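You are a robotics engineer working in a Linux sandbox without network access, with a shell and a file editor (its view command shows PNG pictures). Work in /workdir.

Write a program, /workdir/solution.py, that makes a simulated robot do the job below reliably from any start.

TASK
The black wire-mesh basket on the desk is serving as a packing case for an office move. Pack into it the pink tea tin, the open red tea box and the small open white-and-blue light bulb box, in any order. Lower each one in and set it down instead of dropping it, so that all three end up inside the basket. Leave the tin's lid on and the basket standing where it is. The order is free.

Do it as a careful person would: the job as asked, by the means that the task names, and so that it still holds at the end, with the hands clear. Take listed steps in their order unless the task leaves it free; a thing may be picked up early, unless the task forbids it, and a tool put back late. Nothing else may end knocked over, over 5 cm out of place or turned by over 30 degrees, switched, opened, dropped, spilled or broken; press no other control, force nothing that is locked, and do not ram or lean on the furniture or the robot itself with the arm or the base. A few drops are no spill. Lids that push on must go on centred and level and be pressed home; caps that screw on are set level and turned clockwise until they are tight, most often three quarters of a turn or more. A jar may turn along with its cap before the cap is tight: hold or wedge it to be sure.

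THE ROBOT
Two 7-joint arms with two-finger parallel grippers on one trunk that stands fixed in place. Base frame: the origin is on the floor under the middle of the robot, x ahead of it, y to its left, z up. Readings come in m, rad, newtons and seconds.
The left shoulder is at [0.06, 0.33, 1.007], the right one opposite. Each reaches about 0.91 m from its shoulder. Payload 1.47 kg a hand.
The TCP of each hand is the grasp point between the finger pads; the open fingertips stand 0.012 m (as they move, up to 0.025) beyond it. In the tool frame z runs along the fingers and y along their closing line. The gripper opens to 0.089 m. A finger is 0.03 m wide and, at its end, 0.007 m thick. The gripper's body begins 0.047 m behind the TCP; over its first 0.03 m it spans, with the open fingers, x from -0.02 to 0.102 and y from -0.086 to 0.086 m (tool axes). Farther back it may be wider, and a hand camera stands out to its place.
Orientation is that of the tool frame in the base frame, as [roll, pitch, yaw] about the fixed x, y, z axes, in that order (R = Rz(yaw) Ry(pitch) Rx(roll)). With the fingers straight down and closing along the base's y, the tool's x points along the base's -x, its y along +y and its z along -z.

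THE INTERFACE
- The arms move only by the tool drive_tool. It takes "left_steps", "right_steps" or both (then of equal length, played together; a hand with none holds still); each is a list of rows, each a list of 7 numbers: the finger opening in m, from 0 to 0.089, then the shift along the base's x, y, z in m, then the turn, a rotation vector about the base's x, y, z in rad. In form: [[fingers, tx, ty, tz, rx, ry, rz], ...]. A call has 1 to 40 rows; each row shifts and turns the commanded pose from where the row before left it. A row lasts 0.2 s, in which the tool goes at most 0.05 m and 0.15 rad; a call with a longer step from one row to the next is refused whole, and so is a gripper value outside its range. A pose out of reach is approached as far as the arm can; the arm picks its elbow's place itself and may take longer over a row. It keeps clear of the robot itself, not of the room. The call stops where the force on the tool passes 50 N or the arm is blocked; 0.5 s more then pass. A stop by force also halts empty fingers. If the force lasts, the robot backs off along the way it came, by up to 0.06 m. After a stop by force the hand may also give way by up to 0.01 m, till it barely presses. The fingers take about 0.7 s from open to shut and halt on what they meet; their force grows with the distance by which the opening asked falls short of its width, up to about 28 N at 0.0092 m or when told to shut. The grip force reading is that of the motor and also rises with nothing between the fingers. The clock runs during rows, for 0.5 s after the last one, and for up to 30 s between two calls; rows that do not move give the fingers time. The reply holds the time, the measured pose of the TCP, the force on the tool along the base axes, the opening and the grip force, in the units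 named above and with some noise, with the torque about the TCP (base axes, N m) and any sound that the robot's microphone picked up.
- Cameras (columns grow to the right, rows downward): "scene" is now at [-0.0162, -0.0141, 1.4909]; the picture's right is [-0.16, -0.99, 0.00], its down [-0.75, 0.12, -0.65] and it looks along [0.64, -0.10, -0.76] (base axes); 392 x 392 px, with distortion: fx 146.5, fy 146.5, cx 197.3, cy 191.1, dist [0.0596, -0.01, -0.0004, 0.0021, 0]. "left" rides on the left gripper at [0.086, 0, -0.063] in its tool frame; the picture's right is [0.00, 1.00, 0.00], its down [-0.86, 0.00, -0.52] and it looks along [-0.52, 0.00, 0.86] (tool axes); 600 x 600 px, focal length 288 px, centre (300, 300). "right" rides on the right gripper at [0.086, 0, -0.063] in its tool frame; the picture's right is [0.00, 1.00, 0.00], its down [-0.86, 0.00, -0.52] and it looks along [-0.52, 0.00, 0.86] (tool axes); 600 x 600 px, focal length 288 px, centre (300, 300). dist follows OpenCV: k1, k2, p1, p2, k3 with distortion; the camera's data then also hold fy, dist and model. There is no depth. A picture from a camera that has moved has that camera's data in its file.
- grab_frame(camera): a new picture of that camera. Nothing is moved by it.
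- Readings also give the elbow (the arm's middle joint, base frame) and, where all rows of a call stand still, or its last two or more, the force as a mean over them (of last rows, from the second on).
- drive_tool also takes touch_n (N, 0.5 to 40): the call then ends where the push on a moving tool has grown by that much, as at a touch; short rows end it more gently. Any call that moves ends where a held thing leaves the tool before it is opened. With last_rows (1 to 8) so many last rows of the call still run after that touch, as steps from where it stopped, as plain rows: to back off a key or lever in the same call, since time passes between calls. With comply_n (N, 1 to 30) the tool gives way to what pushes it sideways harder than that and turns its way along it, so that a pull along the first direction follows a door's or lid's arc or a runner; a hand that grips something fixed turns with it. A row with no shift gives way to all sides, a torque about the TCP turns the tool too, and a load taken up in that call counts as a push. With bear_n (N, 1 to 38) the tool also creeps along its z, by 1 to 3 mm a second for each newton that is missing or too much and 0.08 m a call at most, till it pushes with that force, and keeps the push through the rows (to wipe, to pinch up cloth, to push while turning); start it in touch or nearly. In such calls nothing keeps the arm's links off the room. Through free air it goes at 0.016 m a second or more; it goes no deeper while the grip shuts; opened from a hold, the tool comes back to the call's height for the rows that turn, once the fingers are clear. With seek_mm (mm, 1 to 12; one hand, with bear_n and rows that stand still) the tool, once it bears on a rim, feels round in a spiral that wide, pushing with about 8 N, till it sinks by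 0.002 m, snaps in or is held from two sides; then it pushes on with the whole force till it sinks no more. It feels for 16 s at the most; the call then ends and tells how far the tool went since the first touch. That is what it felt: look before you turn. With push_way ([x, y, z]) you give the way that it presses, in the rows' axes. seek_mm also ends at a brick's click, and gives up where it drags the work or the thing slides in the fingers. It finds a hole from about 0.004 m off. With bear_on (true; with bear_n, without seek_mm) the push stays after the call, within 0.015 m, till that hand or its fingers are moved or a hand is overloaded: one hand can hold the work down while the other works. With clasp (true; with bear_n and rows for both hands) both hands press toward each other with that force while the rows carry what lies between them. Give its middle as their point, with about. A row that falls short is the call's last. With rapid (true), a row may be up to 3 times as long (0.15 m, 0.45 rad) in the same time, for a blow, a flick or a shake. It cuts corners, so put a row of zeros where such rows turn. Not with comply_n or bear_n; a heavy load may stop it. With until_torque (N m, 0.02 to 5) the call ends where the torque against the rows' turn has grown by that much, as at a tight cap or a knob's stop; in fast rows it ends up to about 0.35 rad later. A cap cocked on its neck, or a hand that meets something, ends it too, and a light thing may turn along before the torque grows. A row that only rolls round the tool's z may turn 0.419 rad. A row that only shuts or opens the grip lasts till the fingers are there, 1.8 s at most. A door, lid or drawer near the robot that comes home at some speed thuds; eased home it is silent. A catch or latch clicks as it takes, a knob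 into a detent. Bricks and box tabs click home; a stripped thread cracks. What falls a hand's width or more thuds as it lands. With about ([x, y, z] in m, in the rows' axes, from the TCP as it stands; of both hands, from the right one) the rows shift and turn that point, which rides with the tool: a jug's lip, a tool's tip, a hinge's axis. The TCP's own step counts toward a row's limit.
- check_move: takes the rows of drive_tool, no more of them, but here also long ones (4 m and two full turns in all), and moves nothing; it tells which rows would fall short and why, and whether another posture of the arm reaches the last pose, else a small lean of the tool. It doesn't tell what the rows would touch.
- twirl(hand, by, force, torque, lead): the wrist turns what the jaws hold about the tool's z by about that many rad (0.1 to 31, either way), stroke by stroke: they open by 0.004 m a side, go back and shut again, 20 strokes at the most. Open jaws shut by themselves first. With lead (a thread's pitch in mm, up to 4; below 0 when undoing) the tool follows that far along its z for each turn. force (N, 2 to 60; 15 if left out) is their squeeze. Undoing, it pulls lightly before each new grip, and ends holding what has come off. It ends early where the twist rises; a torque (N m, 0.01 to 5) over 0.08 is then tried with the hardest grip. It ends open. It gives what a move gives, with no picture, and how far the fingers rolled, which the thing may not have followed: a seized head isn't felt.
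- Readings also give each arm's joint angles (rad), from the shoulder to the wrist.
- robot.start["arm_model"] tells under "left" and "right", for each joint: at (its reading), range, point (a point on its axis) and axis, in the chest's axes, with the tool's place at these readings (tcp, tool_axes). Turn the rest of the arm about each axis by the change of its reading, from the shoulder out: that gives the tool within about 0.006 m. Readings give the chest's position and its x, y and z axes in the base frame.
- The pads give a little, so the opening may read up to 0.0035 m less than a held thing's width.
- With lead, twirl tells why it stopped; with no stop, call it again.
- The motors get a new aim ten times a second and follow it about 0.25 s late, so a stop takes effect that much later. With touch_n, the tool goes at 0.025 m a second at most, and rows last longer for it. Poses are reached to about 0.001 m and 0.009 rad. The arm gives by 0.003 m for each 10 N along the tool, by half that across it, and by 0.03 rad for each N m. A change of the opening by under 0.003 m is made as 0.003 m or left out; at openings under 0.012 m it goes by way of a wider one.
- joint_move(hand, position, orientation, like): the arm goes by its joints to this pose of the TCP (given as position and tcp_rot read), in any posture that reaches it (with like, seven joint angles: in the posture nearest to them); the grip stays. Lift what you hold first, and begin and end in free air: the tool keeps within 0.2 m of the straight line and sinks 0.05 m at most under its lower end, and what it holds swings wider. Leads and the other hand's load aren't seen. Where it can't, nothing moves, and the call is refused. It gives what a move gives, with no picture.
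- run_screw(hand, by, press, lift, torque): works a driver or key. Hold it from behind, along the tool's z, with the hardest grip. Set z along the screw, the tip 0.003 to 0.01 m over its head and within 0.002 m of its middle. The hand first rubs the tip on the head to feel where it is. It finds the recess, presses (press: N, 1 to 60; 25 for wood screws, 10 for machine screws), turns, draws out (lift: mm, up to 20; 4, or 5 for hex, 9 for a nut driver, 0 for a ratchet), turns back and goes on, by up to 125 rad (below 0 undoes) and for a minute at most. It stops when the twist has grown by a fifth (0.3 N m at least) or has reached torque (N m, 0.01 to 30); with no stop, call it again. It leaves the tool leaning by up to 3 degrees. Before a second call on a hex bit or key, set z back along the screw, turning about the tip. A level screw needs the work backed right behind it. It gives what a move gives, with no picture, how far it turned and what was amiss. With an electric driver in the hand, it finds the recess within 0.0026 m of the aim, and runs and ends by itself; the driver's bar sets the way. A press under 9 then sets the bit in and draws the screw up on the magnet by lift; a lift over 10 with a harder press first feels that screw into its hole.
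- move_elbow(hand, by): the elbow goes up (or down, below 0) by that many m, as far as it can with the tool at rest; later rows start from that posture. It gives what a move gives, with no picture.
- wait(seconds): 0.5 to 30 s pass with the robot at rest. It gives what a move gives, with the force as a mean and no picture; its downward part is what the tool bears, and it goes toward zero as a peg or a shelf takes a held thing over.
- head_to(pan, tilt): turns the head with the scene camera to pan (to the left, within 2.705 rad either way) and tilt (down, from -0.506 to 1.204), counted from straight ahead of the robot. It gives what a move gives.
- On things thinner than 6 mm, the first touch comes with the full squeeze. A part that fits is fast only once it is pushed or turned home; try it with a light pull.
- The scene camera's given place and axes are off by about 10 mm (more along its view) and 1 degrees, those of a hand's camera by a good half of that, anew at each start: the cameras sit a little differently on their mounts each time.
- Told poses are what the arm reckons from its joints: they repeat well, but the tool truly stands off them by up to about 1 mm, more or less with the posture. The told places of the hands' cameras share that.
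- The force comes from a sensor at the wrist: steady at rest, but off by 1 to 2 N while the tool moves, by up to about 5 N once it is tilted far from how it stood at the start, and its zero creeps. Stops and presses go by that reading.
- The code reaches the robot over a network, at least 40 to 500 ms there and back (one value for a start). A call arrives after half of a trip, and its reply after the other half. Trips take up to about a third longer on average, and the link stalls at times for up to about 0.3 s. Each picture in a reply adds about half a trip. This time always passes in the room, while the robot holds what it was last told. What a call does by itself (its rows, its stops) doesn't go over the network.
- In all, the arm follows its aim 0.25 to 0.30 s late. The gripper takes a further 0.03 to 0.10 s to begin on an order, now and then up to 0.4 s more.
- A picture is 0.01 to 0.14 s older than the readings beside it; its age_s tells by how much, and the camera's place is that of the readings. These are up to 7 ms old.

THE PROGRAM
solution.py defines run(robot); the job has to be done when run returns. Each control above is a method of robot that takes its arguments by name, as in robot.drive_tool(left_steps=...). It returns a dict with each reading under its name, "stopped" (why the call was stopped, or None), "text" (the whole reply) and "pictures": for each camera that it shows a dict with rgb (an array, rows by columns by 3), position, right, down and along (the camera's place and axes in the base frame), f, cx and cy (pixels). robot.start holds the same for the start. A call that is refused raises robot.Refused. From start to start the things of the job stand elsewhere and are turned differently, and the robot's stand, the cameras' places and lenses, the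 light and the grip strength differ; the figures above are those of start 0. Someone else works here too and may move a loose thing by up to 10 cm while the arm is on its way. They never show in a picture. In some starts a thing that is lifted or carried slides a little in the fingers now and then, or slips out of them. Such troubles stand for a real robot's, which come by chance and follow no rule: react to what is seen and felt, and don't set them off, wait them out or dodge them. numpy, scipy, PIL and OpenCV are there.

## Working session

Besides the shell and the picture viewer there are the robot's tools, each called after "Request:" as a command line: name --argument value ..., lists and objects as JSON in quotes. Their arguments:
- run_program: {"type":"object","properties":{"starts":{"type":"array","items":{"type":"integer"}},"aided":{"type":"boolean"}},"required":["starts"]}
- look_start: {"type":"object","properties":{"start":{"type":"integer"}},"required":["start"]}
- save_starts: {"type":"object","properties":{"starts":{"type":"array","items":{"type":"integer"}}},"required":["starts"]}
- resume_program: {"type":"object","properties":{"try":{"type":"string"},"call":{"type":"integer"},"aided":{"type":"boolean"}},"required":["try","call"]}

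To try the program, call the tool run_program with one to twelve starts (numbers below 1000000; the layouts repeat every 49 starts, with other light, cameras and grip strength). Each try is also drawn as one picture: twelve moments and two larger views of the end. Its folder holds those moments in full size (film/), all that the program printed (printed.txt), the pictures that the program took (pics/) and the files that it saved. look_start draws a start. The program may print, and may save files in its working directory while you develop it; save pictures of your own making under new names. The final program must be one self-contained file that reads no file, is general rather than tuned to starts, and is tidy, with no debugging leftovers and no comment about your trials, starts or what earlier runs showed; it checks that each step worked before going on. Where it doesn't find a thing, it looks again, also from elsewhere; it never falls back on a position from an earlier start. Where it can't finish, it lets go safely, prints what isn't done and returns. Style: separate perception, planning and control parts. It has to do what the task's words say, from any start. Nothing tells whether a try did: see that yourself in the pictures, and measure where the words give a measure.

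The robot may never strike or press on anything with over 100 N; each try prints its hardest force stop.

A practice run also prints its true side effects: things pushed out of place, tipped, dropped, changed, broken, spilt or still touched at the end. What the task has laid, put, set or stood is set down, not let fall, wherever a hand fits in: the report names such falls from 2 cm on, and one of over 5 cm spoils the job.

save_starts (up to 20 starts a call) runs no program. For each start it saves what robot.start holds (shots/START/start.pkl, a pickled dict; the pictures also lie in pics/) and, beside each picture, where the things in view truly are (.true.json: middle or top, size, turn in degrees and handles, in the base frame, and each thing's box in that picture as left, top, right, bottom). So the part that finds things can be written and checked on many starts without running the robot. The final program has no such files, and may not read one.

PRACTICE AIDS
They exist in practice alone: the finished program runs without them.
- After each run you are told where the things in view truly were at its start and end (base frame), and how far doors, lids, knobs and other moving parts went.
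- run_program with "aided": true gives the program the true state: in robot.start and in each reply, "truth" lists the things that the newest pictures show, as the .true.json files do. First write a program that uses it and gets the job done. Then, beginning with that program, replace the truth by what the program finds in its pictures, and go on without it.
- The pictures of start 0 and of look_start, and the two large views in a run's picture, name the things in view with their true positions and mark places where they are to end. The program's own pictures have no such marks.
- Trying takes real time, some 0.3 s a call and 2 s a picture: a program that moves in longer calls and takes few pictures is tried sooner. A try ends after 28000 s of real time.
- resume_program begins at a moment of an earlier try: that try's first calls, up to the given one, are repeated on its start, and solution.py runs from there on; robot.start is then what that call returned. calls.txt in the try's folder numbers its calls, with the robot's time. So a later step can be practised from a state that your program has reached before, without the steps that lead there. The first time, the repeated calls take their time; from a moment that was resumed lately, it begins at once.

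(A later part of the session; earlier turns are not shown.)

Request:
run_program --starts '[6,16,10,33,24,31]' --aided true

```text
start 6: the program ran to its end; ended at 38 s after 20 calls; force stops 0; side effects: none; picture: runs/019_start6/film.png
truly, at the start (base frame, m): tea tin middle [0.491, -0.24, 0.806], turned -41.0 degrees; waste paper basket middle [0.643, 0.191, 0.895], turned 86.0 degrees; tea box middle [0.61, -0.061, 0.789], turned 24.0 degrees; light bulb box middle [0.484, 0.41, 0.809], turned -25.0 degrees
truly, at the end (base frame, m): tea tin middle [0.607, -0.335, 0.806], turned -40.0 degrees; waste paper basket middle [0.643, 0.191, 0.895], turned 86.0 degrees; tea box middle [0.61, -0.061, 0.789], turned 24.0 degrees; light bulb box middle [0.484, 0.41, 0.809], turned -25.0 degrees; lid middle [0.607, -0.335, 0.857], turned -40.0 degrees; mouse battery cover middle [0.868, -0.302, 0.778], turned -102.0 degrees; flask lid middle [0.75, -0.67, 0.922], turned -90.0 degrees; mouse mat middle [0.901, -0.299, 0.751], turned -99.0 degrees; coffee flask middle [0.75, -0.67, 0.837], turned -90.0 degrees
truly, parts that move: main mouse button slides from 0 (shut) to 1 (open) mm: -0 at the start, -0 to -0 on the way, -0 at the end

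start 16: the program ran to its end; ended at 33 s after 20 calls; force stops 0; side effects: none; picture: runs/019_start16/film.png
truly, at the start (base frame, m): tea tin middle [0.632, -0.155, 0.806], turned 92.0 degrees; waste paper basket middle [0.558, 0.254, 0.895], turned -86.0 degrees; tea box middle [0.524, -0.26, 0.789], turned -104.0 degrees; light bulb box middle [0.58, 0.52, 0.809], turned 28.0 degrees
truly, at the end (base frame, m): tea tin middle [0.627, -0.049, 0.789], turned 92.0 degrees; waste paper basket middle [0.558, 0.254, 0.895], turned -86.0 degrees; tea box middle [0.524, -0.26, 0.789], turned -104.0 degrees; light bulb box middle [0.58, 0.52, 0.809], turned 28.0 degrees; lid middle [0.625, 0.001, 0.791], turned 92.0 degrees; touchpad middle [0.899, 0.05, 0.776], slid to -0.0 (shut 0.0, open 0.001); left arrow key middle [0.954, -0.043, 0.787], slid to -0.0 (shut 0.0, open 0.001); down arrow key middle [0.954, -0.062, 0.787], slid to -0.0 (shut 0.0, open 0.001); second control key middle [0.958, -0.024, 0.788], slid to -0.0 (shut 0.0, open 0.001); second alt key middle [0.958, -0.006, 0.788], slid to -0.0 (shut 0.0, open 0.001); right arrow key middle [0.954, -0.08, 0.787], slid to -0.0 (shut 0.0, open 0.001); home key middle [0.963, -0.043, 0.789], slid to -0.0 (shut 0.0, open 0.001); up arrow key middle [0.963, -0.062, 0.789], slid to -0.0 (shut 0.0, open 0.001); space bar middle [0.958, 0.057, 0.788], slid to -0.0 (shut 0.0, open 0.001); end key middle [0.963, -0.08, 0.789], slid to -0.0 (shut 0.0, open 0.001); laptop middle [0.966, 0.05, 0.781], turned -90.0 degrees
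truly, parts that move: main mouse button slides from 0 (shut) to 1 (open) mm: -0 at the start, -0 to -0 on the way, -0 at the end; menu mouse button slides from 0 (shut) to 1 (open) mm: -0 at the start, -0 to -0 on the way, -0 at the end; touchpad slides from 0 (shut) to 1 (open) mm: -0 at the start, -0 to -0 on the way, -0 at the end; second shift key slides from 0 (shut) to 1 (open) mm: -0 at the start, -0 to -0 on the way, -0 at the end; slash key slides from 0 (shut) to 1 (open) mm: -0 at the start, -0 to -0 on the way, -0 at the end; enter key slides from 0 (shut) to 1 (open) mm: -0 at the start, -0 to -0 on the way, -0 at the end; backslash key slides from 0 (shut) to 1 (open) mm: -0 at the start, -0 to -0 on the way, -0 at the end; space bar slides from 0 (shut) to 1 (open) mm: -0 at the start, -0 to -0 on the way, -0 at the end

start 10: the program ran to its end; ended at 29 s after 20 calls; force stops 0; side effects: none; picture: runs/019_start10/film.png
truly, at the start (base frame, m): tea tin middle [0.689, -0.203, 0.806], turned -45.0 degrees; waste paper basket middle [0.688, 0.162, 0.895], turned 1.0 degrees; tea box middle [0.517, -0.193, 0.789], turned 88.0 degrees; light bulb box middle [0.477, 0.234, 0.809], turned 77.0 degrees
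truly, at the end (base frame, m): tea tin middle [0.615, -0.277, 0.789], turned -45.0 degrees; waste paper basket middle [0.688, 0.162, 0.895], turned 1.0 degrees; tea box middle [0.515, -0.192, 0.789], turned 87.0 degrees; light bulb box middle [0.477, 0.234, 0.809], turned 77.0 degrees; lid middle [0.579, -0.313, 0.791], turned -45.0 degrees; mouse battery cover middle [0.868, -0.302, 0.778], turned -102.0 degrees; computer mouse middle [0.891, -0.307, 0.764], turned -102.0 degrees; menu mouse button middle [0.917, -0.328, 0.777], slid to -0.0 (shut 0.0, open 0.001); mouse mat middle [0.901, -0.299, 0.751], turned -99.0 degrees; scroll wheel middle [0.922, -0.314, 0.778], turned to -0.0 degrees (shut 0.0, open 360.0); main mouse button middle [0.923, -0.3, 0.778], slid to -0.0 (shut 0.0, open 0.001); coffee flask middle [0.75, -0.67, 0.837], turned -90.0 degrees
truly, parts that move: main mouse button slides from 0 (shut) to 1 (open) mm: -0 at the start, -0 to -0 on the way, -0 at the end; menu mouse button slides from 0 (shut) to 1 (open) mm: -0 at the start, -0 to -0 on the way, -0 at the end; second shift key slides from 0 (shut) to 1 (open) mm: -0 at the start, -0 to -0 on the way, -0 at the end; enter key slides from 0 (shut) to 1 (open) mm: -0 at the start, -0 to -0 on the way, -0 at the end; touchpad slides from 0 (shut) to 1 (open) mm: -0 at the start, -0 to -0 on the way, -0 at the end; second alt key slides from 0 (shut) to 1 (open) mm: -0 at the start, -0 to -0 on the way, -0 at the end; slash key slides from 0 (shut) to 1 (open) mm: -0 at the start, -0 to -0 on the way, -0 at the end; backslash key slides from 0 (shut) to 1 (open) mm: -0 at the start, -0 to -0 on the way, -0 at the end

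start 33: the program ran to its end; ended at 34 s after 20 calls; force stops 0; side effects: none; picture: runs/019_start33/film.png
truly, at the start (base frame, m): tea tin middle [0.587, -0.337, 0.806], turned -145.0 degrees; waste paper basket middle [0.605, 0.05, 0.895], turned -81.0 degrees; tea box middle [0.428, -0.333, 0.789], turned 123.0 degrees; light bulb box middle [0.573, 0.435, 0.809], turned -82.0 degrees
truly, at the end (base frame, m): tea tin middle [0.674, -0.453, 0.806], turned -145.0 degrees; waste paper basket middle [0.605, 0.05, 0.895], turned -81.0 degrees; tea box middle [0.428, -0.333, 0.789], turned 123.0 degrees; light bulb box middle [0.573, 0.435, 0.809], turned -82.0 degrees; lid middle [0.674, -0.453, 0.857], turned -145.0 degrees; flask lid middle [0.7, -0.67, 0.922], turned -90.0 degrees; mouse battery cover middle [0.818, -0.302, 0.778], turned -102.0 degrees; menu mouse button middle [0.867, -0.328, 0.777], slid to -0.0 (shut 0.0, open 0.001); computer mouse middle [0.841, -0.307, 0.764], turned -102.0 degrees; scroll wheel middle [0.872, -0.314, 0.778], turned to -0.0 degrees (shut 0.0, open 360.0); main mouse button middle [0.873, -0.3, 0.778], slid to -0.0 (shut 0.0, open 0.001); mouse mat middle [0.851, -0.299, 0.751], turned -99.0 degrees; monitor screen middle [1.013, -0.531, 0.97], turned to -0.1 degrees (shut 0.0, open 20.0); mug middle [0.5, -0.75, 0.803], turned 110.0 degrees; monitor neck middle [1.05, -0.537, 0.871], turned to 0.0 degrees (shut 0.0, open -30.0); monitor middle [1.033, -0.53, 0.759], turned -111.0 degrees
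truly, parts that move: menu mouse button slides from 0 (shut) to 1 (open) mm: -0 at the start, -0 to -0 on the way, -0 at the end; main mouse button slides from 0 (shut) to 1 (open) mm: -0 at the start, -0 to -0 on the way, -0 at the end; second shift key slides from 0 (shut) to 1 (open) mm: -0 at the start, -0 to -0 on the way, -0 at the end; monitor screen turns from 0 (shut) to 20 (open) degrees: -0.1 at the start, -0.1 to -0.1 on the way, -0.1 at the end; monitor neck turns from 0 (shut) to -30 (open) degrees: 0 at the start, 0 to 0 on the way, 0 at the end; scroll wheel turns from 0 (shut) to 360 (open) degrees: -0 at the start, -0 to -0 on the way, -0 at the end

start 24: the program ran to its end; ended at 30 s after 20 calls; force stops 0; side effects: none; picture: runs/019_start24/film.png
truly, at the start (base frame, m): tea tin middle [0.571, -0.47, 0.806], turned -4.0 degrees; waste paper basket middle [0.552, 0.002, 0.895], turned -82.0 degrees; tea box middle [0.608, -0.309, 0.789], turned 67.0 degrees; light bulb box middle [0.519, 0.414, 0.809], turned 115.0 degrees
truly, at the end (base frame, m): tea tin middle [0.565, -0.568, 0.789], turned -3.0 degrees; waste paper basket middle [0.552, 0.002, 0.895], turned -82.0 degrees; tea box middle [0.608, -0.309, 0.789], turned 67.0 degrees; light bulb box middle [0.519, 0.414, 0.809], turned 115.0 degrees; flask lid middle [0.7, -0.62, 0.922], turned -90.0 degrees; lid middle [0.562, -0.618, 0.791], turned -3.0 degrees; coffee flask middle [0.7, -0.62, 0.837], turned -90.0 degrees; mug middle [0.5, -0.7, 0.803], turned 110.0 degrees; coaster middle [0.5, -0.7, 0.753], turned -90.0 degrees; teaspoon middle [0.47, -0.83, 0.757], turned -20.0 degrees; potted cactus middle [0.871, -0.781, 0.811], turned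 -70.0 degrees
truly, parts that move: menu mouse button slides from 0 (shut) to 1 (open) mm: -0 at the start, -0 to -0 on the way, -0 at the end; main mouse button slides from 0 (shut) to 1 (open) mm: -0 at the start, -0 to -0 on the way, -0 at the end; monitor screen turns from 0 (shut) to 20 (open) degrees: -0.1 at the start, -0.1 to -0.1 on the way, -0.1 at the end

start 31: the program ran to its end; ended at 32 s after 20 calls; force stops 0; side effects: none; picture: runs/019_start31/film.png
truly, at the start (base frame, m): tea tin middle [0.564, -0.279, 0.806], turned -105.0 degrees; waste paper basket middle [0.517, 0.047, 0.895], turned -166.0 degrees; tea box middle [0.429, -0.211, 0.789], turned -1.0 degrees; light bulb box middle [0.435, 0.466, 0.809], turned 5.0 degrees
truly, at the end (base frame, m): tea tin middle [0.536, -0.384, 0.789], turned -105.0 degrees; waste paper basket middle [0.517, 0.047, 0.895], turned -166.0 degrees; tea box middle [0.429, -0.211, 0.789], turned -1.0 degrees; light bulb box middle [0.435, 0.466, 0.809], turned 5.0 degrees; lid middle [0.523, -0.433, 0.791], turned -105.0 degrees; flask lid middle [0.7, -0.67, 0.922], turned -90.0 degrees; coffee flask middle [0.7, -0.67, 0.837], turned -90.0 degrees; mouse battery cover middle [0.818, -0.302, 0.778], turned -102.0 degrees; mug middle [0.5, -0.75, 0.803], turned 110.0 degrees; computer mouse middle [0.841, -0.307, 0.764], turned -102.0 degrees; menu mouse button middle [0.867, -0.328, 0.777], slid to -0.0 (shut 0.0, open 0.001); coaster middle [0.5, -0.75, 0.753], turned -90.0 degrees; mouse mat middle [0.851, -0.299, 0.751], turned -99.0 degrees
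truly, parts that move: menu mouse button slides from 0 (shut) to 1 (open) mm: -0 at the start, -0 to -0 on the way, -0 at the end; main mouse button slides from 0 (shut) to 1 (open) mm: -0 at the start, -0 to -0 on the way, -0 at the end; second shift key slides from 0 (shut) to 1 (open) mm: -0 at the start, -0 to -0 on the way, -0 at the end; enter key slides from 0 (shut) to 1 (open) mm: -0 at the start, -0 to -0 on the way, -0 at the end; touchpad slides from 0 (shut) to 1 (open) mm: -0 at the start, -0 to -0 on the way, -0 at the end; backslash key slides from 0 (shut) to 1 (open) mm: -0 at the start, -0 to -0 on the way, -0 at the end
```

```bash
cd /workdir && tail -n 20 runs/019_*/dev.txt | cut -c1-170
```

```text
==> runs/019_start10/dev.txt <==
lean 0.55 short 0.004 way -1.0 gap 0.0815 8.4
15 True [] tilt 13 along 0.016 z 0.813 F [0.5, 0.2, -1.0] T [0.01, -0.05, -0.01] 0.0815
29 True [] tilt 28 along 0.033 z 0.816 F [0.3, 0.0, -1.4] T [-0.05, 0.0, -0.01] 0.0815
44 True [] tilt 40 along 0.054 z 0.816 F [-0.1, 0.2, 1.3] T [-0.01, -0.04, -0.01] 0.0815
59 True [] tilt 57 along 0.073 z 0.81 F [-0.7, -0.8, 1.1] T [0.05, 0.04, 0.03] 0.0815
73 True [] tilt 72 along 0.09 z 0.801 F [0.3, 0.1, -1.4] T [0.03, -0.03, 0.01] 0.0815
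88 True [] tilt 88 along 0.105 z 0.789 F [2.0, 1.2, 0.9] T [0.06, -0.01, 0.02] 0.0815
end {'name': 'tea tin', 'centre': [0.615, -0.277, 0.789], 'size': [0.074, 0.074, 0.113], 'yaw': -45.0, 'tilt': 88, 'foot_top_z': [0.75, 0.828]} {'name': 'lid', 'centre': 

==> runs/019_start16/dev.txt <==
lean 0.3 short 0.004 way -1.0 gap 0.0811 13.7
15 True [] tilt 15 along 0.017 z 0.814 F [0.2, 0.5, -2.3] T [-0.03, 0.04, -0.02] 0.0811
29 True [] tilt 17 along 0.043 z 0.816 F [0.6, -0.2, -2.5] T [0.04, 0.08, -0.03] 0.0811
44 True [] tilt 20 along 0.072 z 0.815 F [0.3, -1.8, 4.2] T [-0.07, 0.09, 0.0] 0.0815
59 True [] tilt 38 along 0.091 z 0.816 F [0.4, 1.6, 6.6] T [0.06, 0.14, -0.04] 0.0811
73 True [] tilt 62 along 0.098 z 0.807 F [-0.8, -0.2, 3.3] T [-0.37, 0.05, -0.06] 0.0811
88 True [] tilt 78 along 0.111 z 0.797 F [-0.6, 2.5, 5.9] T [-0.35, 0.2, -0.13] 0.0815
end {'name': 'tea tin', 'centre': [0.627, -0.049, 0.789], 'size': [0.074, 0.074, 0.113], 'yaw': 92.0, 'tilt': 88, 'foot_top_z': [0.75, 0.828]} {'name': 'lid', 'centre': [

==> runs/019_start24/dev.txt <==
lean 0.3 short 0.003 way -1.0 gap 0.0816 4.5
15 True [] tilt 12 along 0.019 z 0.812 F [-0.1, 0.5, 0.1] T [-0.02, 0.05, -0.01] 0.0816
29 True [] tilt 15 along 0.045 z 0.814 F [0.0, 0.0, -2.2] T [-0.02, -0.02, -0.01] 0.0816
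44 True [] tilt 22 along 0.071 z 0.815 F [-0.4, 0.2, 3.8] T [-0.03, 0.03, 0.0] 0.0816
59 True [] tilt 37 along 0.088 z 0.816 F [1.2, -1.0, 2.7] T [-0.02, -0.02, -0.01] 0.0811
73 True [] tilt 56 along 0.101 z 0.81 F [-0.5, -2.1, 4.8] T [0.14, -0.01, 0.01] 0.0811
88 True [] tilt 79 along 0.098 z 0.796 F [0.4, 0.0, -0.8] T [0.06, -0.05, -0.03] 0.0816
end {'name': 'tea tin', 'centre': [0.565, -0.568, 0.789], 'size': [0.074, 0.074, 0.113], 'yaw': -3.0, 'tilt': 88, 'foot_top_z': [0.75, 0.828]} {'name': 'lid', 'centre': [

==> runs/019_start31/dev.txt <==
lean 0.3 short 0.006 way -1.0 gap 0.0816 13.8
15 True [] tilt 14 along 0.016 z 0.813 F [-0.3, -0.2, -1.0] T [-0.06, 0.0, -0.01] 0.0816
29 True [] tilt 17 along 0.043 z 0.816 F [0.1, 0.0, -2.3] T [-0.01, 0.04, 0.01] 0.0816
44 True [] tilt 20 along 0.07 z 0.815 F [-0.2, 1.7, 5.7] T [0.05, -0.04, -0.02] 0.0816
59 True [] tilt 37 along 0.089 z 0.816 F [-0.7, -2.5, 8.1] T [-0.02, 0.03, 0.01] 0.0811
73 True [] tilt 63 along 0.096 z 0.807 F [-0.6, -1.0, 2.6] T [0.07, -0.06, 0.0] 0.0811
88 True [] tilt 77 along 0.109 z 0.798 F [-1.7, -1.7, 6.2] T [0.45, 0.05, 0.13] 0.0816
end {'name': 'tea tin', 'centre': [0.536, -0.384, 0.789], 'size': [0.074, 0.074, 0.113], 'yaw': -105.0, 'tilt': 88, 'foot_top_z': [0.75, 0.828]} {'name': 'lid', 'centre':

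==> runs/019_start33/dev.txt <==
lean 0 short 0.003 way 1.0 gap 0.0812 6.3
15 True [] tilt 0 along 0.027 z 0.815 F [-0.2, -0.1, -2.6] T [0.04, -0.02, 0.0] 0.0812
29 True [] tilt 0 along 0.059 z 0.817 F [-0.2, -0.1, -2.4] T [0.06, -0.01, -0.01] 0.0812
44 True [] tilt 0 along 0.088 z 0.811 F [-0.2, 0.0, -2.4] T [0.03, -0.03, 0.0] 0.0812
59 True [] tilt 0 along 0.113 z 0.806 F [-1.0, 1.6, 4.2] T [-0.02, -0.06, 0.0] 0.0812
73 False [] tilt 0 along 0.117 z 0.811 F [-0.3, -0.4, -1.8] T [0.08, -0.06, -0.02] 0.0809
88 False [] tilt 0 along 0.144 z 0.806 F [-10.0, 5.8, 31.6] T [-0.1, 0.09, -0.06] 0.0848
end {'name': 'tea tin', 'centre': [0.674, -0.453, 0.806], 'size': [0.074, 0.074, 0.113], 'yaw': -145.0, 'tilt': 0, 'foot_top_z': [0.75, 0.863]} {'name': 'lid', 'centre': 

==> runs/019_start6/dev.txt <==
lean 0 short 0.004 way 1.0 gap 0.0816 10.8
15 True [] tilt 1 along 0.029 z 0.815 F [-0.2, 0.0, -2.6] T [0.01, 0.0, 0.0] 0.0816
29 True [] tilt 0 along 0.059 z 0.818 F [-0.3, -0.1, -2.5] T [0.02, -0.03, 0.0] 0.0816
44 True [] tilt 1 along 0.089 z 0.811 F [-0.1, 0.1, -2.5] T [0.01, 0.01, 0.0] 0.0816
59 True [] tilt 0 along 0.115 z 0.806 F [-1.3, 1.7, 7.4] T [-0.08, -0.02, 0.01] 0.0811
73 True [] tilt 0 along 0.13 z 0.806 F [-1.2, 2.3, 7.8] T [-0.01, -0.08, 0.09] 0.0811
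88 False [] tilt 0 along 0.148 z 0.806 F [-9.0, 3.9, 41.5] T [-0.12, 0.05, 0.14] 0.0845
end {'name': 'tea tin', 'centre': [0.607, -0.335, 0.806], 'size': [0.074, 0.074, 0.113], 'yaw': -40.0, 'tilt': 0, 'foot_top_z': [0.75, 0.863]} {'name': 'lid', 'centre': [
```

```bash
cd /workdir && ls && cat build.sh && wc -l src/*.py && cat src/a_head.py src/b1_view.py src/b2_fit.py
```

```text
__pycache__
build.sh
cal.py
ds.py
e_stub.py
exp1.py
exp2.py
exp3.py
exp4.py
exp5.py
exp6.py
exp7.py
exp8.py
exp9.py
explib.py
fk.py
layouts.pkl
lib.py
mock0.py
mont.py
mounts.pkl
par.sh
pics
runs
runs.py
shots
solution.py
src
start0
summ.py
t1.py
tclut.py
tcol.py
tfind.py
tfit.py
tlie.py
tmarg.py
tmem.py
tmoved.py
tout.py
tover.py
tplan.py
tplan2.py
tplan3.py
tring.py
trk.py
tshape.py
tslip.py
util.py
varm.py
viz
#!/bin/bash
cd /workdir; cat src/a_head.py src/b*.py src/c_plan.py src/d_ctrl.py src/e_job.py "$@" > solution.py; python3 -m py_compile solution.py && wc -l solution.py
   98 src/a_head.py
  171 src/b1_view.py
  121 src/b2_fit.py
  111 src/b3_find.py
  130 src/b4_scene.py
  390 src/c_plan.py
  138 src/d_ctrl.py
   53 src/dev.py
  186 src/e_job.py
 1398 total
"""Packs the tea tin, the light bulb box and the tea box into the mesh basket.

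The tin and the bulb box are stood side by side on the basket's floor and the tea
box is laid on top of them, since the hand cannot bring the low tea box down to
the floor without the wrist meeting the rim. A thing that the packing arm cannot
reach is first set down, by the other arm, on a free part of the desk.

Parts: measures, perception, planning, control, the job.
"""
import itertools
from dataclasses import dataclass, replace
from functools import cached_property

import cv2
import numpy as np
from scipy import ndimage
from scipy.optimize import least_squares
from scipy.spatial.transform import Rotation

# =============================================================================
# Measures (metres, radians, base frame)
# =============================================================================

DESK = 0.75
BASKET_FLOOR = DESK + 0.005
BASKET_RIM = DESK + 0.29
FOOT_RADIUS, RIM_RADIUS = 0.106, 0.127

TIN, BULB, TEA = "tea tin", "light bulb box", "tea box"
PACKING_ORDER = (TIN, BULB, TEA)
SIZE = {TIN: (0.082, 0.082, 0.116), BULB: (0.062, 0.062, 0.118), TEA: (0.140, 0.066, 0.078)}

SIDES = ("left", "right")
OUTWARD = {"left": 1.0, "right": -1.0}
SHOULDER = {side: np.array([0.06, 0.33 * OUTWARD[side], 1.007]) for side in SIDES}
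UPPER_ARM, FOREARM, FOREARM_KINK = 0.2977, 0.3512, 0.22
WRIST_BACK, WRIST_ASIDE, ARM_RADIUS = 0.247, 0.076, 0.048
FULL_OPENING, FINGERTIP = 0.089, 0.02
CAMERA_ON_TOOL = np.array([0.086, 0.0, -0.063])
CAMERA_AXES = np.array([[0.0, -0.855, -0.518], [1.0, 0.0, 0.0], [0.0, -0.518, 0.855]])


def wrap(angle, period=2 * np.pi):
    """The equivalent of an angle that is nearest to zero."""
    return (angle + period / 2) % period - period / 2


def heading(angle):
    return np.stack([np.cos(angle), np.sin(angle)], -1)


def unit(vectors):
    return vectors / np.maximum(np.linalg.norm(vectors, axis=-1, keepdims=True), 1e-9)


def grid(*axes):
    """All combinations of the axes' values, one to a row."""
    return np.array(list(itertools.product(*axes)), float)


@dataclass(frozen=True)
class Box:
    """A thing at rest: middle, heading of its first edge, edges (the last upright), level it stands on."""
    x: float
    y: float
    yaw: float
    size: tuple
    base: float = DESK

    @property
    def xy(self):
        return np.array([self.x, self.y])

    @property
    def top(self):
        return self.base + self.size[2]

    @property
    def middle(self):
        return np.array([self.x, self.y, self.base + self.size[2] / 2])

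    @property
    def axes(self):
        c, s = np.cos(self.yaw), np.sin(self.yaw)
        return np.array([[c, -s, 0], [s, c, 0], [0, 0, 1]])

    def points(self, fractions):
        """Points given in fractions (-1 to 1) of the half edges."""
        return self.middle + (fractions * np.array(self.size) / 2) @ self.axes.T

    def distance(self, points):
        """Signed distance of points from the surface."""
        excess = np.abs((points - self.middle) @ self.axes) - np.array(self.size) / 2
        return np.linalg.norm(np.maximum(excess, 0), axis=-1) + np.minimum(excess.max(-1), 0)


CORNERS = grid((-1, 1), (-1, 1), (-1, 1))



# =============================================================================
# Perception
# =============================================================================

DESK_AREA = ((0.30, 1.15), (-1.0, 1.0))
FINGER_OUTLINE = ((0.0, 0.018), (0.008, 0.018), (0.015, -0.015), (0.038, -0.045), (0.0, -0.045))
PALM_ROW = 520
FAINT_EDGE = 0.06
WOOD_TONES = np.array([0.33, 0.48])


def plane_points(area, step, z=DESK):
    """A level lattice of points; rows run along x, columns along y."""
    x, y = np.meshgrid(np.arange(*area[0], step), np.arange(*area[1], step), indexing="ij")
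    return np.stack([x, y, np.full_like(x, z)], -1)


def pick(image, pixels):
    """An image's values at pixel positions of any shape; zero outside it."""
    flat = pixels.reshape(-1, 2).astype(np.float32)
    padded = np.vstack([flat, np.zeros((1024 - len(flat) % 1024, 2), np.float32)]).reshape(-1, 1024, 2)
    values = cv2.remap(image, padded, None, cv2.INTER_LINEAR).reshape(-1, *image.shape[2:])
    return values[:len(flat)].reshape(pixels.shape[:-1] + image.shape[2:])


def ramp(values, low, high):
    return np.clip((values - low) / (high - low), 0, 1)


def blur(image, sigma):
    return cv2.GaussianBlur(image, (0, 0), sigma)


class View:
    """A hand camera's picture, corrected for the camera's seat on its mount and for its colour cast."""

    def __init__(self, picture, gap=FULL_OPENING, load=None):
        self.rgb = picture["rgb"]
        self.focal = picture["f"]
        self.centre = np.array([picture["cx"], picture["cy"]]) - 0.5
        self.told_place = np.array(picture["position"], float)
        self.told_axes = np.stack([picture["right"], picture["down"], picture["along"]], 1)
        self.gap, self.load = gap, load
        self.cast = np.zeros(2)
        self.seat(np.zeros(6))

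    def seat(self, mount):
        self.place = self.told_place + self.told_axes @ mount[:3]
        self.axes = self.told_axes @ Rotation.from_rotvec(mount[3:]).as_matrix()

    def project(self, points):
        local = (points - self.place) @ self.axes
        return self.centre + self.focal * local[..., :2] / np.maximum(local[..., 2:], 1e-3)

    def on_desk(self, pixels):
        rays = np.c_[(pixels - self.centre) / self.focal, np.ones(len(pixels))] @ self.axes.T
        return self.place + rays * (DESK - self.place[2]) / np.minimum(rays[:, 2:], -1e-3)

    def from_tool(self, points):
        return self.told_place + (points - CAMERA_ON_TOOL) @ CAMERA_AXES @ self.told_axes.T

    def blank(self, mask, points, margin=3):
        """Clears, in a mask, the outline of a convex body."""
        outline = cv2.convexHull(self.project(points).clip(-3000, 3000).astype(np.int32))
        cv2.fillConvexPoly(mask, outline, 0)
        cv2.polylines(mask, [outline], True, 0, 2 * margin)

    def past_fingers(self, margin=3):
        """Mask of what neither the hand nor its load (corners in the tool frame) covers."""
        mask = np.ones(self.rgb.shape[:2], np.uint8)
        mask[PALM_ROW:] = 0
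        for way in (-1, 1):
            finger = np.array([(x, way * (self.gap / 2 + out), z) for x in (-0.016, 0.016) for out, z in FINGER_OUTLINE])
            self.blank(mask, self.from_tool(finger), margin)
        if self.load is not None:
            self.blank(mask, self.from_tool(self.load), 4 * margin)
        return mask

    @property
    def tones(self):
        """Log brightness, red over green, and green over blue."""
        red, green, blue = cv2.split(np.log(blur(self.rgb.astype(np.float32), 0.8) + 6))
        return (red + green + blue) / 3, red - green - float(self.cast[0]), green - blue - float(self.cast[1])

    @cached_property
    def colours(self):
        """How far (0 to 1) each pixel is anything but desk wood, the tin's pink, and the tea box's red."""
        _, warm, yellow = self.tones
        rosy = ramp(warm - 0.7 * yellow, 0.15, 0.30)
        wood = ramp(warm - 0.25 * yellow, 0.07, 0.16) * ramp(yellow, 0.05, 0.15) * (1 - rosy)
        red = ramp(warm, 0.75, 0.95)
        return cv2.merge([1 - wood, rosy * (1 - red) * (1 - ramp(yellow, 0.0, 0.12)), red])

    @cached_property
    def edges(self):
        """Strength (0 to 1) times the cosine and the sine of twice the direction across each edge."""
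        tones = cv2.merge(self.tones) * np.float32([1.0, 2.0, 1.5])
        across, down = (cv2.Sobel(tones, -1, *way, scale=1 / 8) for way in ((1, 0), (0, 1)))
        xx, yy, xy = (across * across).sum(2), (down * down).sum(2), (across * down).sum(2)
        return cv2.merge([xx - yy, 2 * xy]) / (xx + yy + FAINT_EDGE ** 2)[..., None]


def desk_matches(first, second, reach):
    """Pairs of desk points at which two views show the same bit of texture."""
    step, half = 0.002, 9
    points = plane_points(DESK_AREA, step)
    textures, shared = [], np.ones(points.shape[:2], np.uint8)
    for view in (first, second):
        pixels = view.project(points)
        shade = pick(np.log(view.rgb.mean(2, dtype=np.float32) + 8), pixels)
        textures.append(blur(shade, 0.8) - blur(shade, 5))
        shared &= pick(view.past_fingers(25), pixels)
    shared = cv2.erode(shared, np.ones((21, 21), np.uint8), borderValue=0)
    wide = half + reach
    shared[:wide], shared[-wide:], shared[:, :wide], shared[:, -wide:] = 0, 0, 0, 0
    corners = cv2.goodFeaturesToTrack(textures[0], 150, 0.002, 8, mask=shared, blockSize=9)
    pairs = []
    for col, row in [] if corners is None else corners[:, 0].astype(int):
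        fit = cv2.matchTemplate(textures[1][row - wide:row + wide + 1, col - wide:col + wide + 1],
                                textures[0][row - half:row + half + 1, col - half:col + half + 1],
                                cv2.TM_CCOEFF_NORMED)
        i, j = np.unravel_index(fit.argmax(), fit.shape)
        if fit[i, j] > 0.75 and 0 < min(i, j) and max(i, j) < 2 * reach:
            shift = [i + vertex(fit[i - 1:i + 2, j]) - reach, j + vertex(fit[i, j - 1:j + 2]) - reach, 0]
            pairs.append((points[row, col], points[row, col] + step * np.array(shift)))
    return np.array(pairs).reshape(-1, 2, 3)


def vertex(three):
    """Where the parabola through three evenly spaced values peaks, from the middle one."""
    return (three[0] - three[2]) / min(2 * (three[0] - 2 * three[1] + three[2]), -1e-9)


def colour_cast(views):
    """How much redder and yellower than usual a camera's views show the desk's wood."""
    points = plane_points(((0.45, 0.80), (-0.6, 0.6)), 0.005)
    samples = []
    for view in views:
        pixels = view.project(points)
        samples.append(pick(cv2.merge(view.tones[1:]), pixels)[pick(view.past_fingers(), pixels) > 0])
    return np.median(np.vstack(samples), 0) - WOOD_TONES


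def calibrate(views):
    """A camera's seat on its mount (shift, turn): the one at which its views agree about the desk top."""
    mount = np.zeros(6)
    for reach, tolerances in ((25, (0.01, 0.003, 0.001)), (5, (0.0005,))):
        matches = []
        for first, second in itertools.combinations(views, 2):
            pairs = desk_matches(first, second, reach)
            matches.append((first, second, first.project(pairs[:, 0]), second.project(pairs[:, 1])))

        def misfit(trial, tolerance):
            for view in views:
                view.seat(trial)
            errors = []
            for first, second, here, there in matches:
                spot = first.on_desk(here)
                error = (second.on_desk(there) - spot)[:, :2]
                across = unit(np.cross(second.place - first.place, spot - first.place)[:, :2])
                errors += [(error * across).sum(1), (error * across[:, ::-1] * [1, -1]).sum(1)]
            errors = np.concatenate(errors) / tolerance
            return np.r_[np.sign(errors) * np.sqrt(np.log1p(errors ** 2)), trial / 0.01]

        for tolerance in tolerances:
            mount = least_squares(misfit, mount, x_scale=0.01, args=(tolerance,), max_nfev=40).x
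        for view in views:
            view.seat(mount)
    return mount


class Evidence:
    """What one view says about outlines near a point, leaving out what is known to stand in front."""

    def __init__(self, view, near, screens=(), basket=None):
        self.view = view
        self.scale = view.focal / np.linalg.norm(near - view.place)
        self.mask = view.past_fingers()
        for box in screens:
            if np.linalg.norm(box.middle - view.place) < np.linalg.norm(near - view.place):
                view.blank(self.mask, box.points(CORNERS), 1)
        if basket is not None:
            rim = ring(basket, RIM_RADIUS, BASKET_RIM - 0.004, 48)
            for piece in np.stack([rim, np.roll(rim, 1, 0)], 1):
                depth = ((piece - view.place) @ view.axes[:, 2]).min()
                if depth > 0.03:
                    view.blank(self.mask, piece, int(0.007 * view.focal / depth))
        self.slack, self.smeared = None, None

    def field(self, slack):
        """Edges and the slope of 'not wood', smeared over so many metres."""
        if slack != self.slack:
            sigma = max(slack * self.scale, 0.7)
            solid = self.view.colours[..., 0]
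            slope = [cv2.Sobel(solid, -1, *way, scale=2.5 * np.hypot(sigma, 1) / 8) for way in ((1, 0), (0, 1))]
            layers = np.dstack([self.view.edges * np.hypot(sigma / 1.5, 1), *slope])
            self.slack, self.smeared = slack, blur(layers.astype(np.float32) * self.mask[..., None], sigma)
        return self.smeared

    def along(self, pixels, normals, slack):
        """At points of a supposed outline: the edge along it, the step from thing to wood outward, the mask."""
        values = pick(self.field(slack), pixels)
        x, y = normals[..., 0], normals[..., 1]
        return (values[..., 0] * (x * x - y * y) + values[..., 1] * 2 * x * y,
                -values[..., 2] * x - values[..., 3] * y, pick(self.mask, pixels))

    def colours_at(self, points):
        """Sums, over the last axis but one of the points, of the three colours and of what is visible."""
        pixels = self.view.project(points)
        visible = pick(self.mask, pixels)[..., None].astype(np.float32)
        return np.concatenate([pick(self.view.colours, pixels) * visible, visible], -1).sum(-2)


def ring(centre, radius, z, count):
    around = radius * heading(np.arange(count) * 2 * np.pi / count)
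    xy = np.asarray(centre)[..., None, :] + around
    return np.concatenate([xy, np.full(xy.shape[:-1] + (1,), z)], -1)


def placed(points, places):
    """Points of a thing's own frame for each of its places (x, y, yaw)."""
    cos, sin = np.cos(places[:, 2:]), np.sin(places[:, 2:])
    x, y, z = points.T
    return np.stack([places[:, :1] + cos * x - sin * y, places[:, 1:2] + sin * x + cos * y, z + 0 * cos], -1)


EDGE_MIDDLES = np.array([f for f in grid(*[(-1, 0, 1)] * 3) if np.abs(f).sum() == 2])
EDGE_WAYS = 1 - np.abs(EDGE_MIDDLES)
CORE = grid((-0.7, 0, 0.7), (-0.7, 0, 0.7), (-0.6, 0.1, 0.8))
INSETS = {TIN: (0.0023, 0.0070, 0.0028), BULB: (0.0035, 0.0013, 0.0012), TEA: (0.0045, 0.0020, 0.0010)}
SEEN_HEIGHT = {TIN: 0.1135, BULB: 0.120, TEA: 0.080}


class Outline:
    """The edges of a thing that rests on one of its faces; by INSETS its top edges, its
    long corners and its bottom edges lie within its hull."""

    def __init__(self, name, size, base):
        self.name, self.size, self.base = name, tuple(size), base
        own_up = np.array(size) == SIZE[name][2]
        self.half = np.where(own_up, SEEN_HEIGHT[name], size) / 2
        self.middle = np.array([0, 0, base + self.half[2]])
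        top, corner, bottom = INSETS[name]
        end = EDGE_MIDDLES @ own_up
        insets = np.where(end == 0, corner, np.where(end > 0, top, bottom) if own_up[2] else (top + bottom) / 2)
        middles = self.middle + EDGE_MIDDLES * (self.half - insets[:, None] * ~own_up)
        self.ends = [middles + way * EDGE_WAYS * self.half for way in (-0.72, 0.72)]

    def match(self, evidence, places, slack, count=6):
        """For each place: how well the picture shows this outline, and the share of it that is in sight."""
        view = evidence.view
        ends = [view.project(placed(end, places)) for end in self.ends]
        offset = view.place[:2] - places[:, :2]
        eye = np.c_[(offset * heading(places[:, 2])).sum(1), (offset * heading(places[:, 2] + np.pi / 2)).sum(1),
                    np.full(len(places), view.place[2] - self.middle[2])]
        faces = (eye[:, None] * EDGE_MIDDLES > self.half).sum(-1)
        run = ends[1] - ends[0]
        normals = unit(run[..., ::-1] * [1, -1])
        inside = view.project(placed(self.middle[None], places))
        normals *= np.sign(((ends[0] - inside) * normals).sum(-1, keepdims=True))
        pixels = ends[0][:, :, None] + run[:, :, None] * ((np.arange(count) + 0.5) / count)[:, None]
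        edge, step, visible = (v.mean(2) for v in evidence.along(pixels, normals[:, :, None], slack))
        weights = np.linalg.norm(run, axis=-1) * (faces > 0)
        weights /= weights.sum(1, keepdims=True) + 1e-9
        return (weights * (edge + 0.7 * step * (faces == 1))).sum(1), (weights * visible).sum(1)

    def support(self, evidences, places, slack, count=6):
        return sum(self.match(evidence, places, slack, count)[0] for evidence in evidences)

    def settle(self, evidences, place, strides=(0.004, 0.002, 0.001, 0.0004)):
        """The nearby place that the pictures support best."""
        steps = grid(*[np.arange(-2, 3)] * 3) * [1, 1, 1 / self.half[:2].max()]
        for stride in strides:
            trials = place + stride * steps
            place = trials[np.argmax(self.support(evidences, trials, max(stride, 0.001), 10))]
        return place

    def colours(self, evidences, places):
        """Shares of the silhouette that are not wood, pink and red, and the number of views of it."""
        core = placed(self.middle + CORE * self.half, places)
        sums = sum(evidence.colours_at(core) for evidence in evidences)
        return np.c_[sums[:, :3] / (sums[:, 3:] + 1), sums[:, 3] / len(CORE)]

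    def quality(self, evidences, place):
        """Mean match over what is in sight, and how many whole views that amounts to."""
        match, sight = np.sum([self.match(evidence, place[None], 0.001, 16) for evidence in evidences], 0)[:, 0]
        return match / (sight + 0.1), sight

    def box(self, place):
        return Box(*place, self.size, self.base)
```

```bash
cd /workdir && cat src/b3_find.py src/b4_scene.py
```

```text
WORK_AREA = ((0.34, 0.86), (-0.85, 0.85))


def area_round(xy, radius):
    return tuple((max(middle - radius, low), min(middle + radius, high))
                 for middle, (low, high) in zip(xy, WORK_AREA))


def within(area, xy):
    return all(low <= value <= high for value, (low, high) in zip(xy, area))


def best_apart(places, scores, count, spacing=0.03):
    """The best-scoring places that are not next to a better one."""
    chosen = []
    while len(chosen) < count and len(places):
        chosen.append(places[np.argmax(scores)])
        far = np.linalg.norm(places[:, :2] - chosen[-1][:2], axis=1) > spacing
        places, scores = places[far], scores[far]
    return chosen


def resting_sizes(name):
    """A thing's edges for each face that it can rest on, its own foot first."""
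    long, short, high = SIZE[name]
    return list(dict.fromkeys([(long, short, high), (max(long, high), min(long, high), short), (high, short, long)]))


def looks_like(name, colours):
    solid, pink, red, views = colours.T
    own = {TIN: pink > 0.15, TEA: (red > 0.025) & (pink < 0.25), BULB: (pink < 0.12) & (red < 0.04)}[name]
    return own & (solid > 0.72) & (views > 0.9)


def candidates(name, views, area, base, known, basket):
    """Fits (quality, box) of a thing on a level within an area, over all its resting faces."""
    cells = plane_points(area, 0.01, 0.0).reshape(-1, 3)
    inside = np.linalg.norm(cells[:, :2] - basket, axis=1) - FOOT_RADIUS
    cells = cells[inside > 0.025 if base == DESK else inside < -0.02]
    for box in known:
        cells = cells[box.distance(cells + [0, 0, base + 0.03]) > 0.02]
    if not len(cells):
        return []
    overview = [Evidence(view, np.r_[view.place[:2] + 0.15, base], basket=basket) for view in views]
    found = []
    for size in resting_sizes(name):
        outline = Outline(name, size, base)
        slim = Outline(name, (min(size[:2]) * 0.8,) * 2 + size[2:], base)
        spots = cells[slim.colours(overview, cells)[:, 0] > 0.6]
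        period = np.pi / 2 if size[0] == size[1] else np.pi
        yaws = np.arange(0, period, 0.018 / size[0])
        places = (spots[:, None] + yaws[:, None] * [0, 0, 1]).reshape(-1, 3)
        places = places[looks_like(name, outline.colours(overview, places))]
        if not len(places):
            continue
        match, sight = np.sum([outline.match(evidence, places, 0.004, 3) for evidence in overview], 0)
        for place in best_apart(places, match / (sight + 1), 3):
            close = [Evidence(view, outline.box(place).middle, known, basket) for view in views]
            close = [evidence for evidence in close if outline.match(evidence, place[None], 0.004)[1] > 0.2]
            if close:
                place = outline.settle(close, place)
                quality, sight = outline.quality(close, place)
                if sight > 1.2 and looks_like(name, outline.colours(close, place[None])):
                    found.append((quality, outline.box(place)))
    return sorted(found, key=lambda fit: -fit[0])


def basket_match(evidence, centres, slack, count=48):
    """For each centre: how well the picture shows the basket's rim and foot, and the share in sight."""
    match, sight = 0.0, 0.0
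    for radius, z, weight in BASKET_RINGS:
        points = ring(centres, radius, z, count)
        pixels = evidence.view.project(points)
        normals = unit((np.roll(pixels, 1, -2) - np.roll(pixels, -1, -2))[..., ::-1] * [1, -1])
        edge, _, visible = evidence.along(pixels, normals, slack)
        match, sight = match + weight * edge.mean(-1), sight + weight * visible.mean(-1)
    return match, sight


BASKET_RINGS = ((0.129, BASKET_RIM - 0.002, 0.3), (0.124, BASKET_RIM - 0.002, 0.3), (0.1085, DESK + 0.027, 0.4))


def find_basket(views, area):
    """(quality, centre) of the best fit of the basket within an area."""
    evidences = [Evidence(view, np.r_[view.place[:2] + 0.1, BASKET_RIM - 0.1]) for view in views]
    centres = plane_points(area, 0.008).reshape(-1, 3)[:, :2]
    for stride in (0.004, 0.002, 0.001, 0.0005):
        match, sight = np.sum([basket_match(e, centres, max(stride, 0.001), 24 if stride > 0.002 else 96)
                               for e in evidences], 0)
        best = np.argmax(match)
        centre, quality = centres[best], match[best] / (sight[best] + 0.2)
        centres = centre + stride / 2 * grid(*[np.arange(-3, 4)] * 2)
    return quality, centre


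def find_desk_edge(views):
    """(x at y = 0, slope) of the desk's near edge."""
    evidences = [Evidence(view, np.r_[view.place[:2], DESK]) for view in views]
    lines = grid(np.arange(0.28, 0.52, 0.003), np.arange(-0.15, 0.151, 0.006))
    y = np.linspace(-0.7, 0.7, 36)
    points = np.stack(np.broadcast_arrays(lines[:, :1] + lines[:, 1:] * y, y, DESK), -1)
    score = 0.0
    for evidence in evidences:
        pixels = evidence.view.project(points)
        normals = unit(np.gradient(pixels, axis=1)[..., ::-1] * [1, -1])
        normals *= np.sign(((evidence.view.project(points + [0.01, 0, 0]) - pixels) * normals).sum(-1, keepdims=True))
        edge, step, _ = evidence.along(pixels, normals, 0.003)
        score = score + (edge + step).sum(1)
    return lines[np.argmax(score)]


class Clutter:
    """How high the rest of the desk's things stand: all space through which no view saw wood."""
    AREA, STEP = ((0.30, 0.98), (-0.95, 0.95)), 0.01

    def __init__(self, views, basket, boxes):
        self.edge = find_desk_edge(views)
        levels = np.arange(DESK, BASKET_RIM, 0.02)
        points = np.stack([plane_points(self.AREA, self.STEP, z) for z in levels])
        wood, covered = np.zeros(points.shape[:-1]), np.zeros(points.shape[:-1])
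        for view in views:
            mask = Evidence(view, np.r_[basket, DESK], basket=basket).mask
            view.blank(mask, ring(basket, FOOT_RADIUS + 0.012, DESK + 0.015, 24))
            for box in boxes:
                view.blank(mask, box.points(CORNERS))
            pixels = view.project(points)
            landing = view.place + (points - view.place) * (view.place[2] - DESK) / (view.place[2] - points[..., 2:])
            telling = pick(mask, pixels) * (self.inland(landing) > 0.01)
            solid = pick(blur(view.colours[..., 0], 1.5), pixels)
            wood, covered = wood + telling * (solid < 0.6), covered + telling
        taken = np.cumprod((wood == 0) & (covered > 0), axis=0)
        self.height = DESK + 0.02 * ndimage.median_filter(taken.sum(0), 3)
        self.margin = self.STEP * ndimage.distance_transform_edt(taken[0] == 0)

    def inland(self, points):
        """How far points lie beyond the desk's near edge."""
        return points[..., 0] - self.edge[0] - self.edge[1] * points[..., 1]

    def lookup(self, table, points):
        cells = [(points[..., i] - self.AREA[i][0]) / self.STEP for i in (0, 1)]
        return ndimage.map_coordinates(table, cells, order=1, mode="nearest")

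    def dip(self, points):
        """How deep points lie under the top of the clutter."""
        return np.maximum(self.lookup(self.height, points) + 0.01 - points[..., 2], 0)

    def bare_round(self, spots):
        """Radius of the bare desk round each spot."""
        return self.lookup(self.margin, spots)


SURE_QUALITY, FAIR_QUALITY, BASKET_QUALITY, LEAST_QUALITY = 0.88, 0.70, 0.55, 0.48
SAME_PLACE = 0.015


class Scene:
    """What is known of the desk: the basket's centre, a box for each thing that was found, and the clutter."""

    def __init__(self):
        self.basket, self.clutter = None, None
        self.boxes = {}
        self.lookalikes = {}
        self.mishaps = []

    def in_basket(self, box):
        return box.base > DESK + 0.002

    def others(self, name):
        return [box for other, box in self.boxes.items() if other != name]

    def note_mishap(self, station):
        self.mishaps.append(station)

    def mishaps_near(self, side, pose):
        return sum(station.side == side and np.all(np.abs(station.pose - pose) < (0.012, 0.012, 0.02, 0.3, 0.1))
                   for station in self.mishaps)

    def survey(self, views, least):
        """Takes in views of the whole desk."""
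        quality, centre = find_basket(views, WORK_AREA)
        if quality > BASKET_QUALITY:
            self.basket = centre
            self.review(views, WORK_AREA, least)
            self.clutter = self.clutter or Clutter(views, self.basket, self.boxes.values())

    def follow_basket(self, views):
        """Tells whether the views show the basket elsewhere; if so, its contents are taken to have gone along."""
        quality, centre = find_basket(views, area_round(self.basket, 0.11))
        shift = centre - self.basket
        if quality < BASKET_QUALITY or np.linalg.norm(shift) < 0.006:
            return False
        self.basket = centre
        for name, box in self.boxes.items():
            if self.in_basket(box):
                self.boxes[name] = replace(box, x=box.x + shift[0], y=box.y + shift[1])
        return True

    def review(self, views, area, least):
        """Checks the things known within an area against new views, and seeks there those that are missing.
        A packed thing that the views don't show may just be covered, and is kept."""
        for name in (TIN, TEA, BULB):
            box = self.boxes.get(name)
            if box and (not within(area, box.xy) or self.refit(name, views)):
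                continue
            if box and self.in_basket(box):
                self.seek(name, views, area_round(self.basket, FOOT_RADIUS), least)
            elif not self.seek(name, views, area, least):
                self.boxes.pop(name, None)

    def seek(self, name, views, area, least):
        """Seeks a thing on the desk and in the basket; tells whether it was found."""
        others = self.others(name)
        levels = [DESK]
        if name in self.lookalikes:
            levels += [BASKET_FLOOR] + [box.top for box in others if self.in_basket(box)]
        fits = [(quality - 0.2 * any(np.linalg.norm(box.xy - xy) < 0.03 for xy in self.lookalikes.get(name, ())), box)
                for base in levels for quality, box in candidates(name, views, area, base, others, self.basket)]
        quality, best = max(fits, key=lambda fit: fit[0], default=(0.0, None))
        if quality < least:
            return False
        self.boxes[name] = best
        self.lookalikes.setdefault(name, [box.xy for _, box in fits if np.linalg.norm(box.xy - best.xy) > 0.12])
        return True

    def refit(self, name, views):
        """Brings a thing's box up to date, if the views show it about where it was thought to be."""
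        box = self.boxes[name]
        outline = Outline(name, box.size, box.base)
        evidences = [Evidence(view, box.middle, self.others(name), self.basket) for view in views]
        place = outline.settle(evidences, np.array([box.x, box.y, box.yaw]))
        steps = np.arange(-0.11, 0.111, 0.004)
        around = place + grid(steps, steps, (0,))
        rival = outline.settle(evidences, around[np.argmax(outline.support(evidences, around, 0.003, 4))])
        here, there = outline.support(evidences, np.array([place, rival]), 0.001, 16)
        place = rival if there > here + 0.1 else place
        if np.linalg.norm(place[:2] - box.xy) > SAME_PLACE or outline.quality(evidences, place)[0] < LEAST_QUALITY:
            return False
        self.boxes[name] = outline.box(place)
        return True
```

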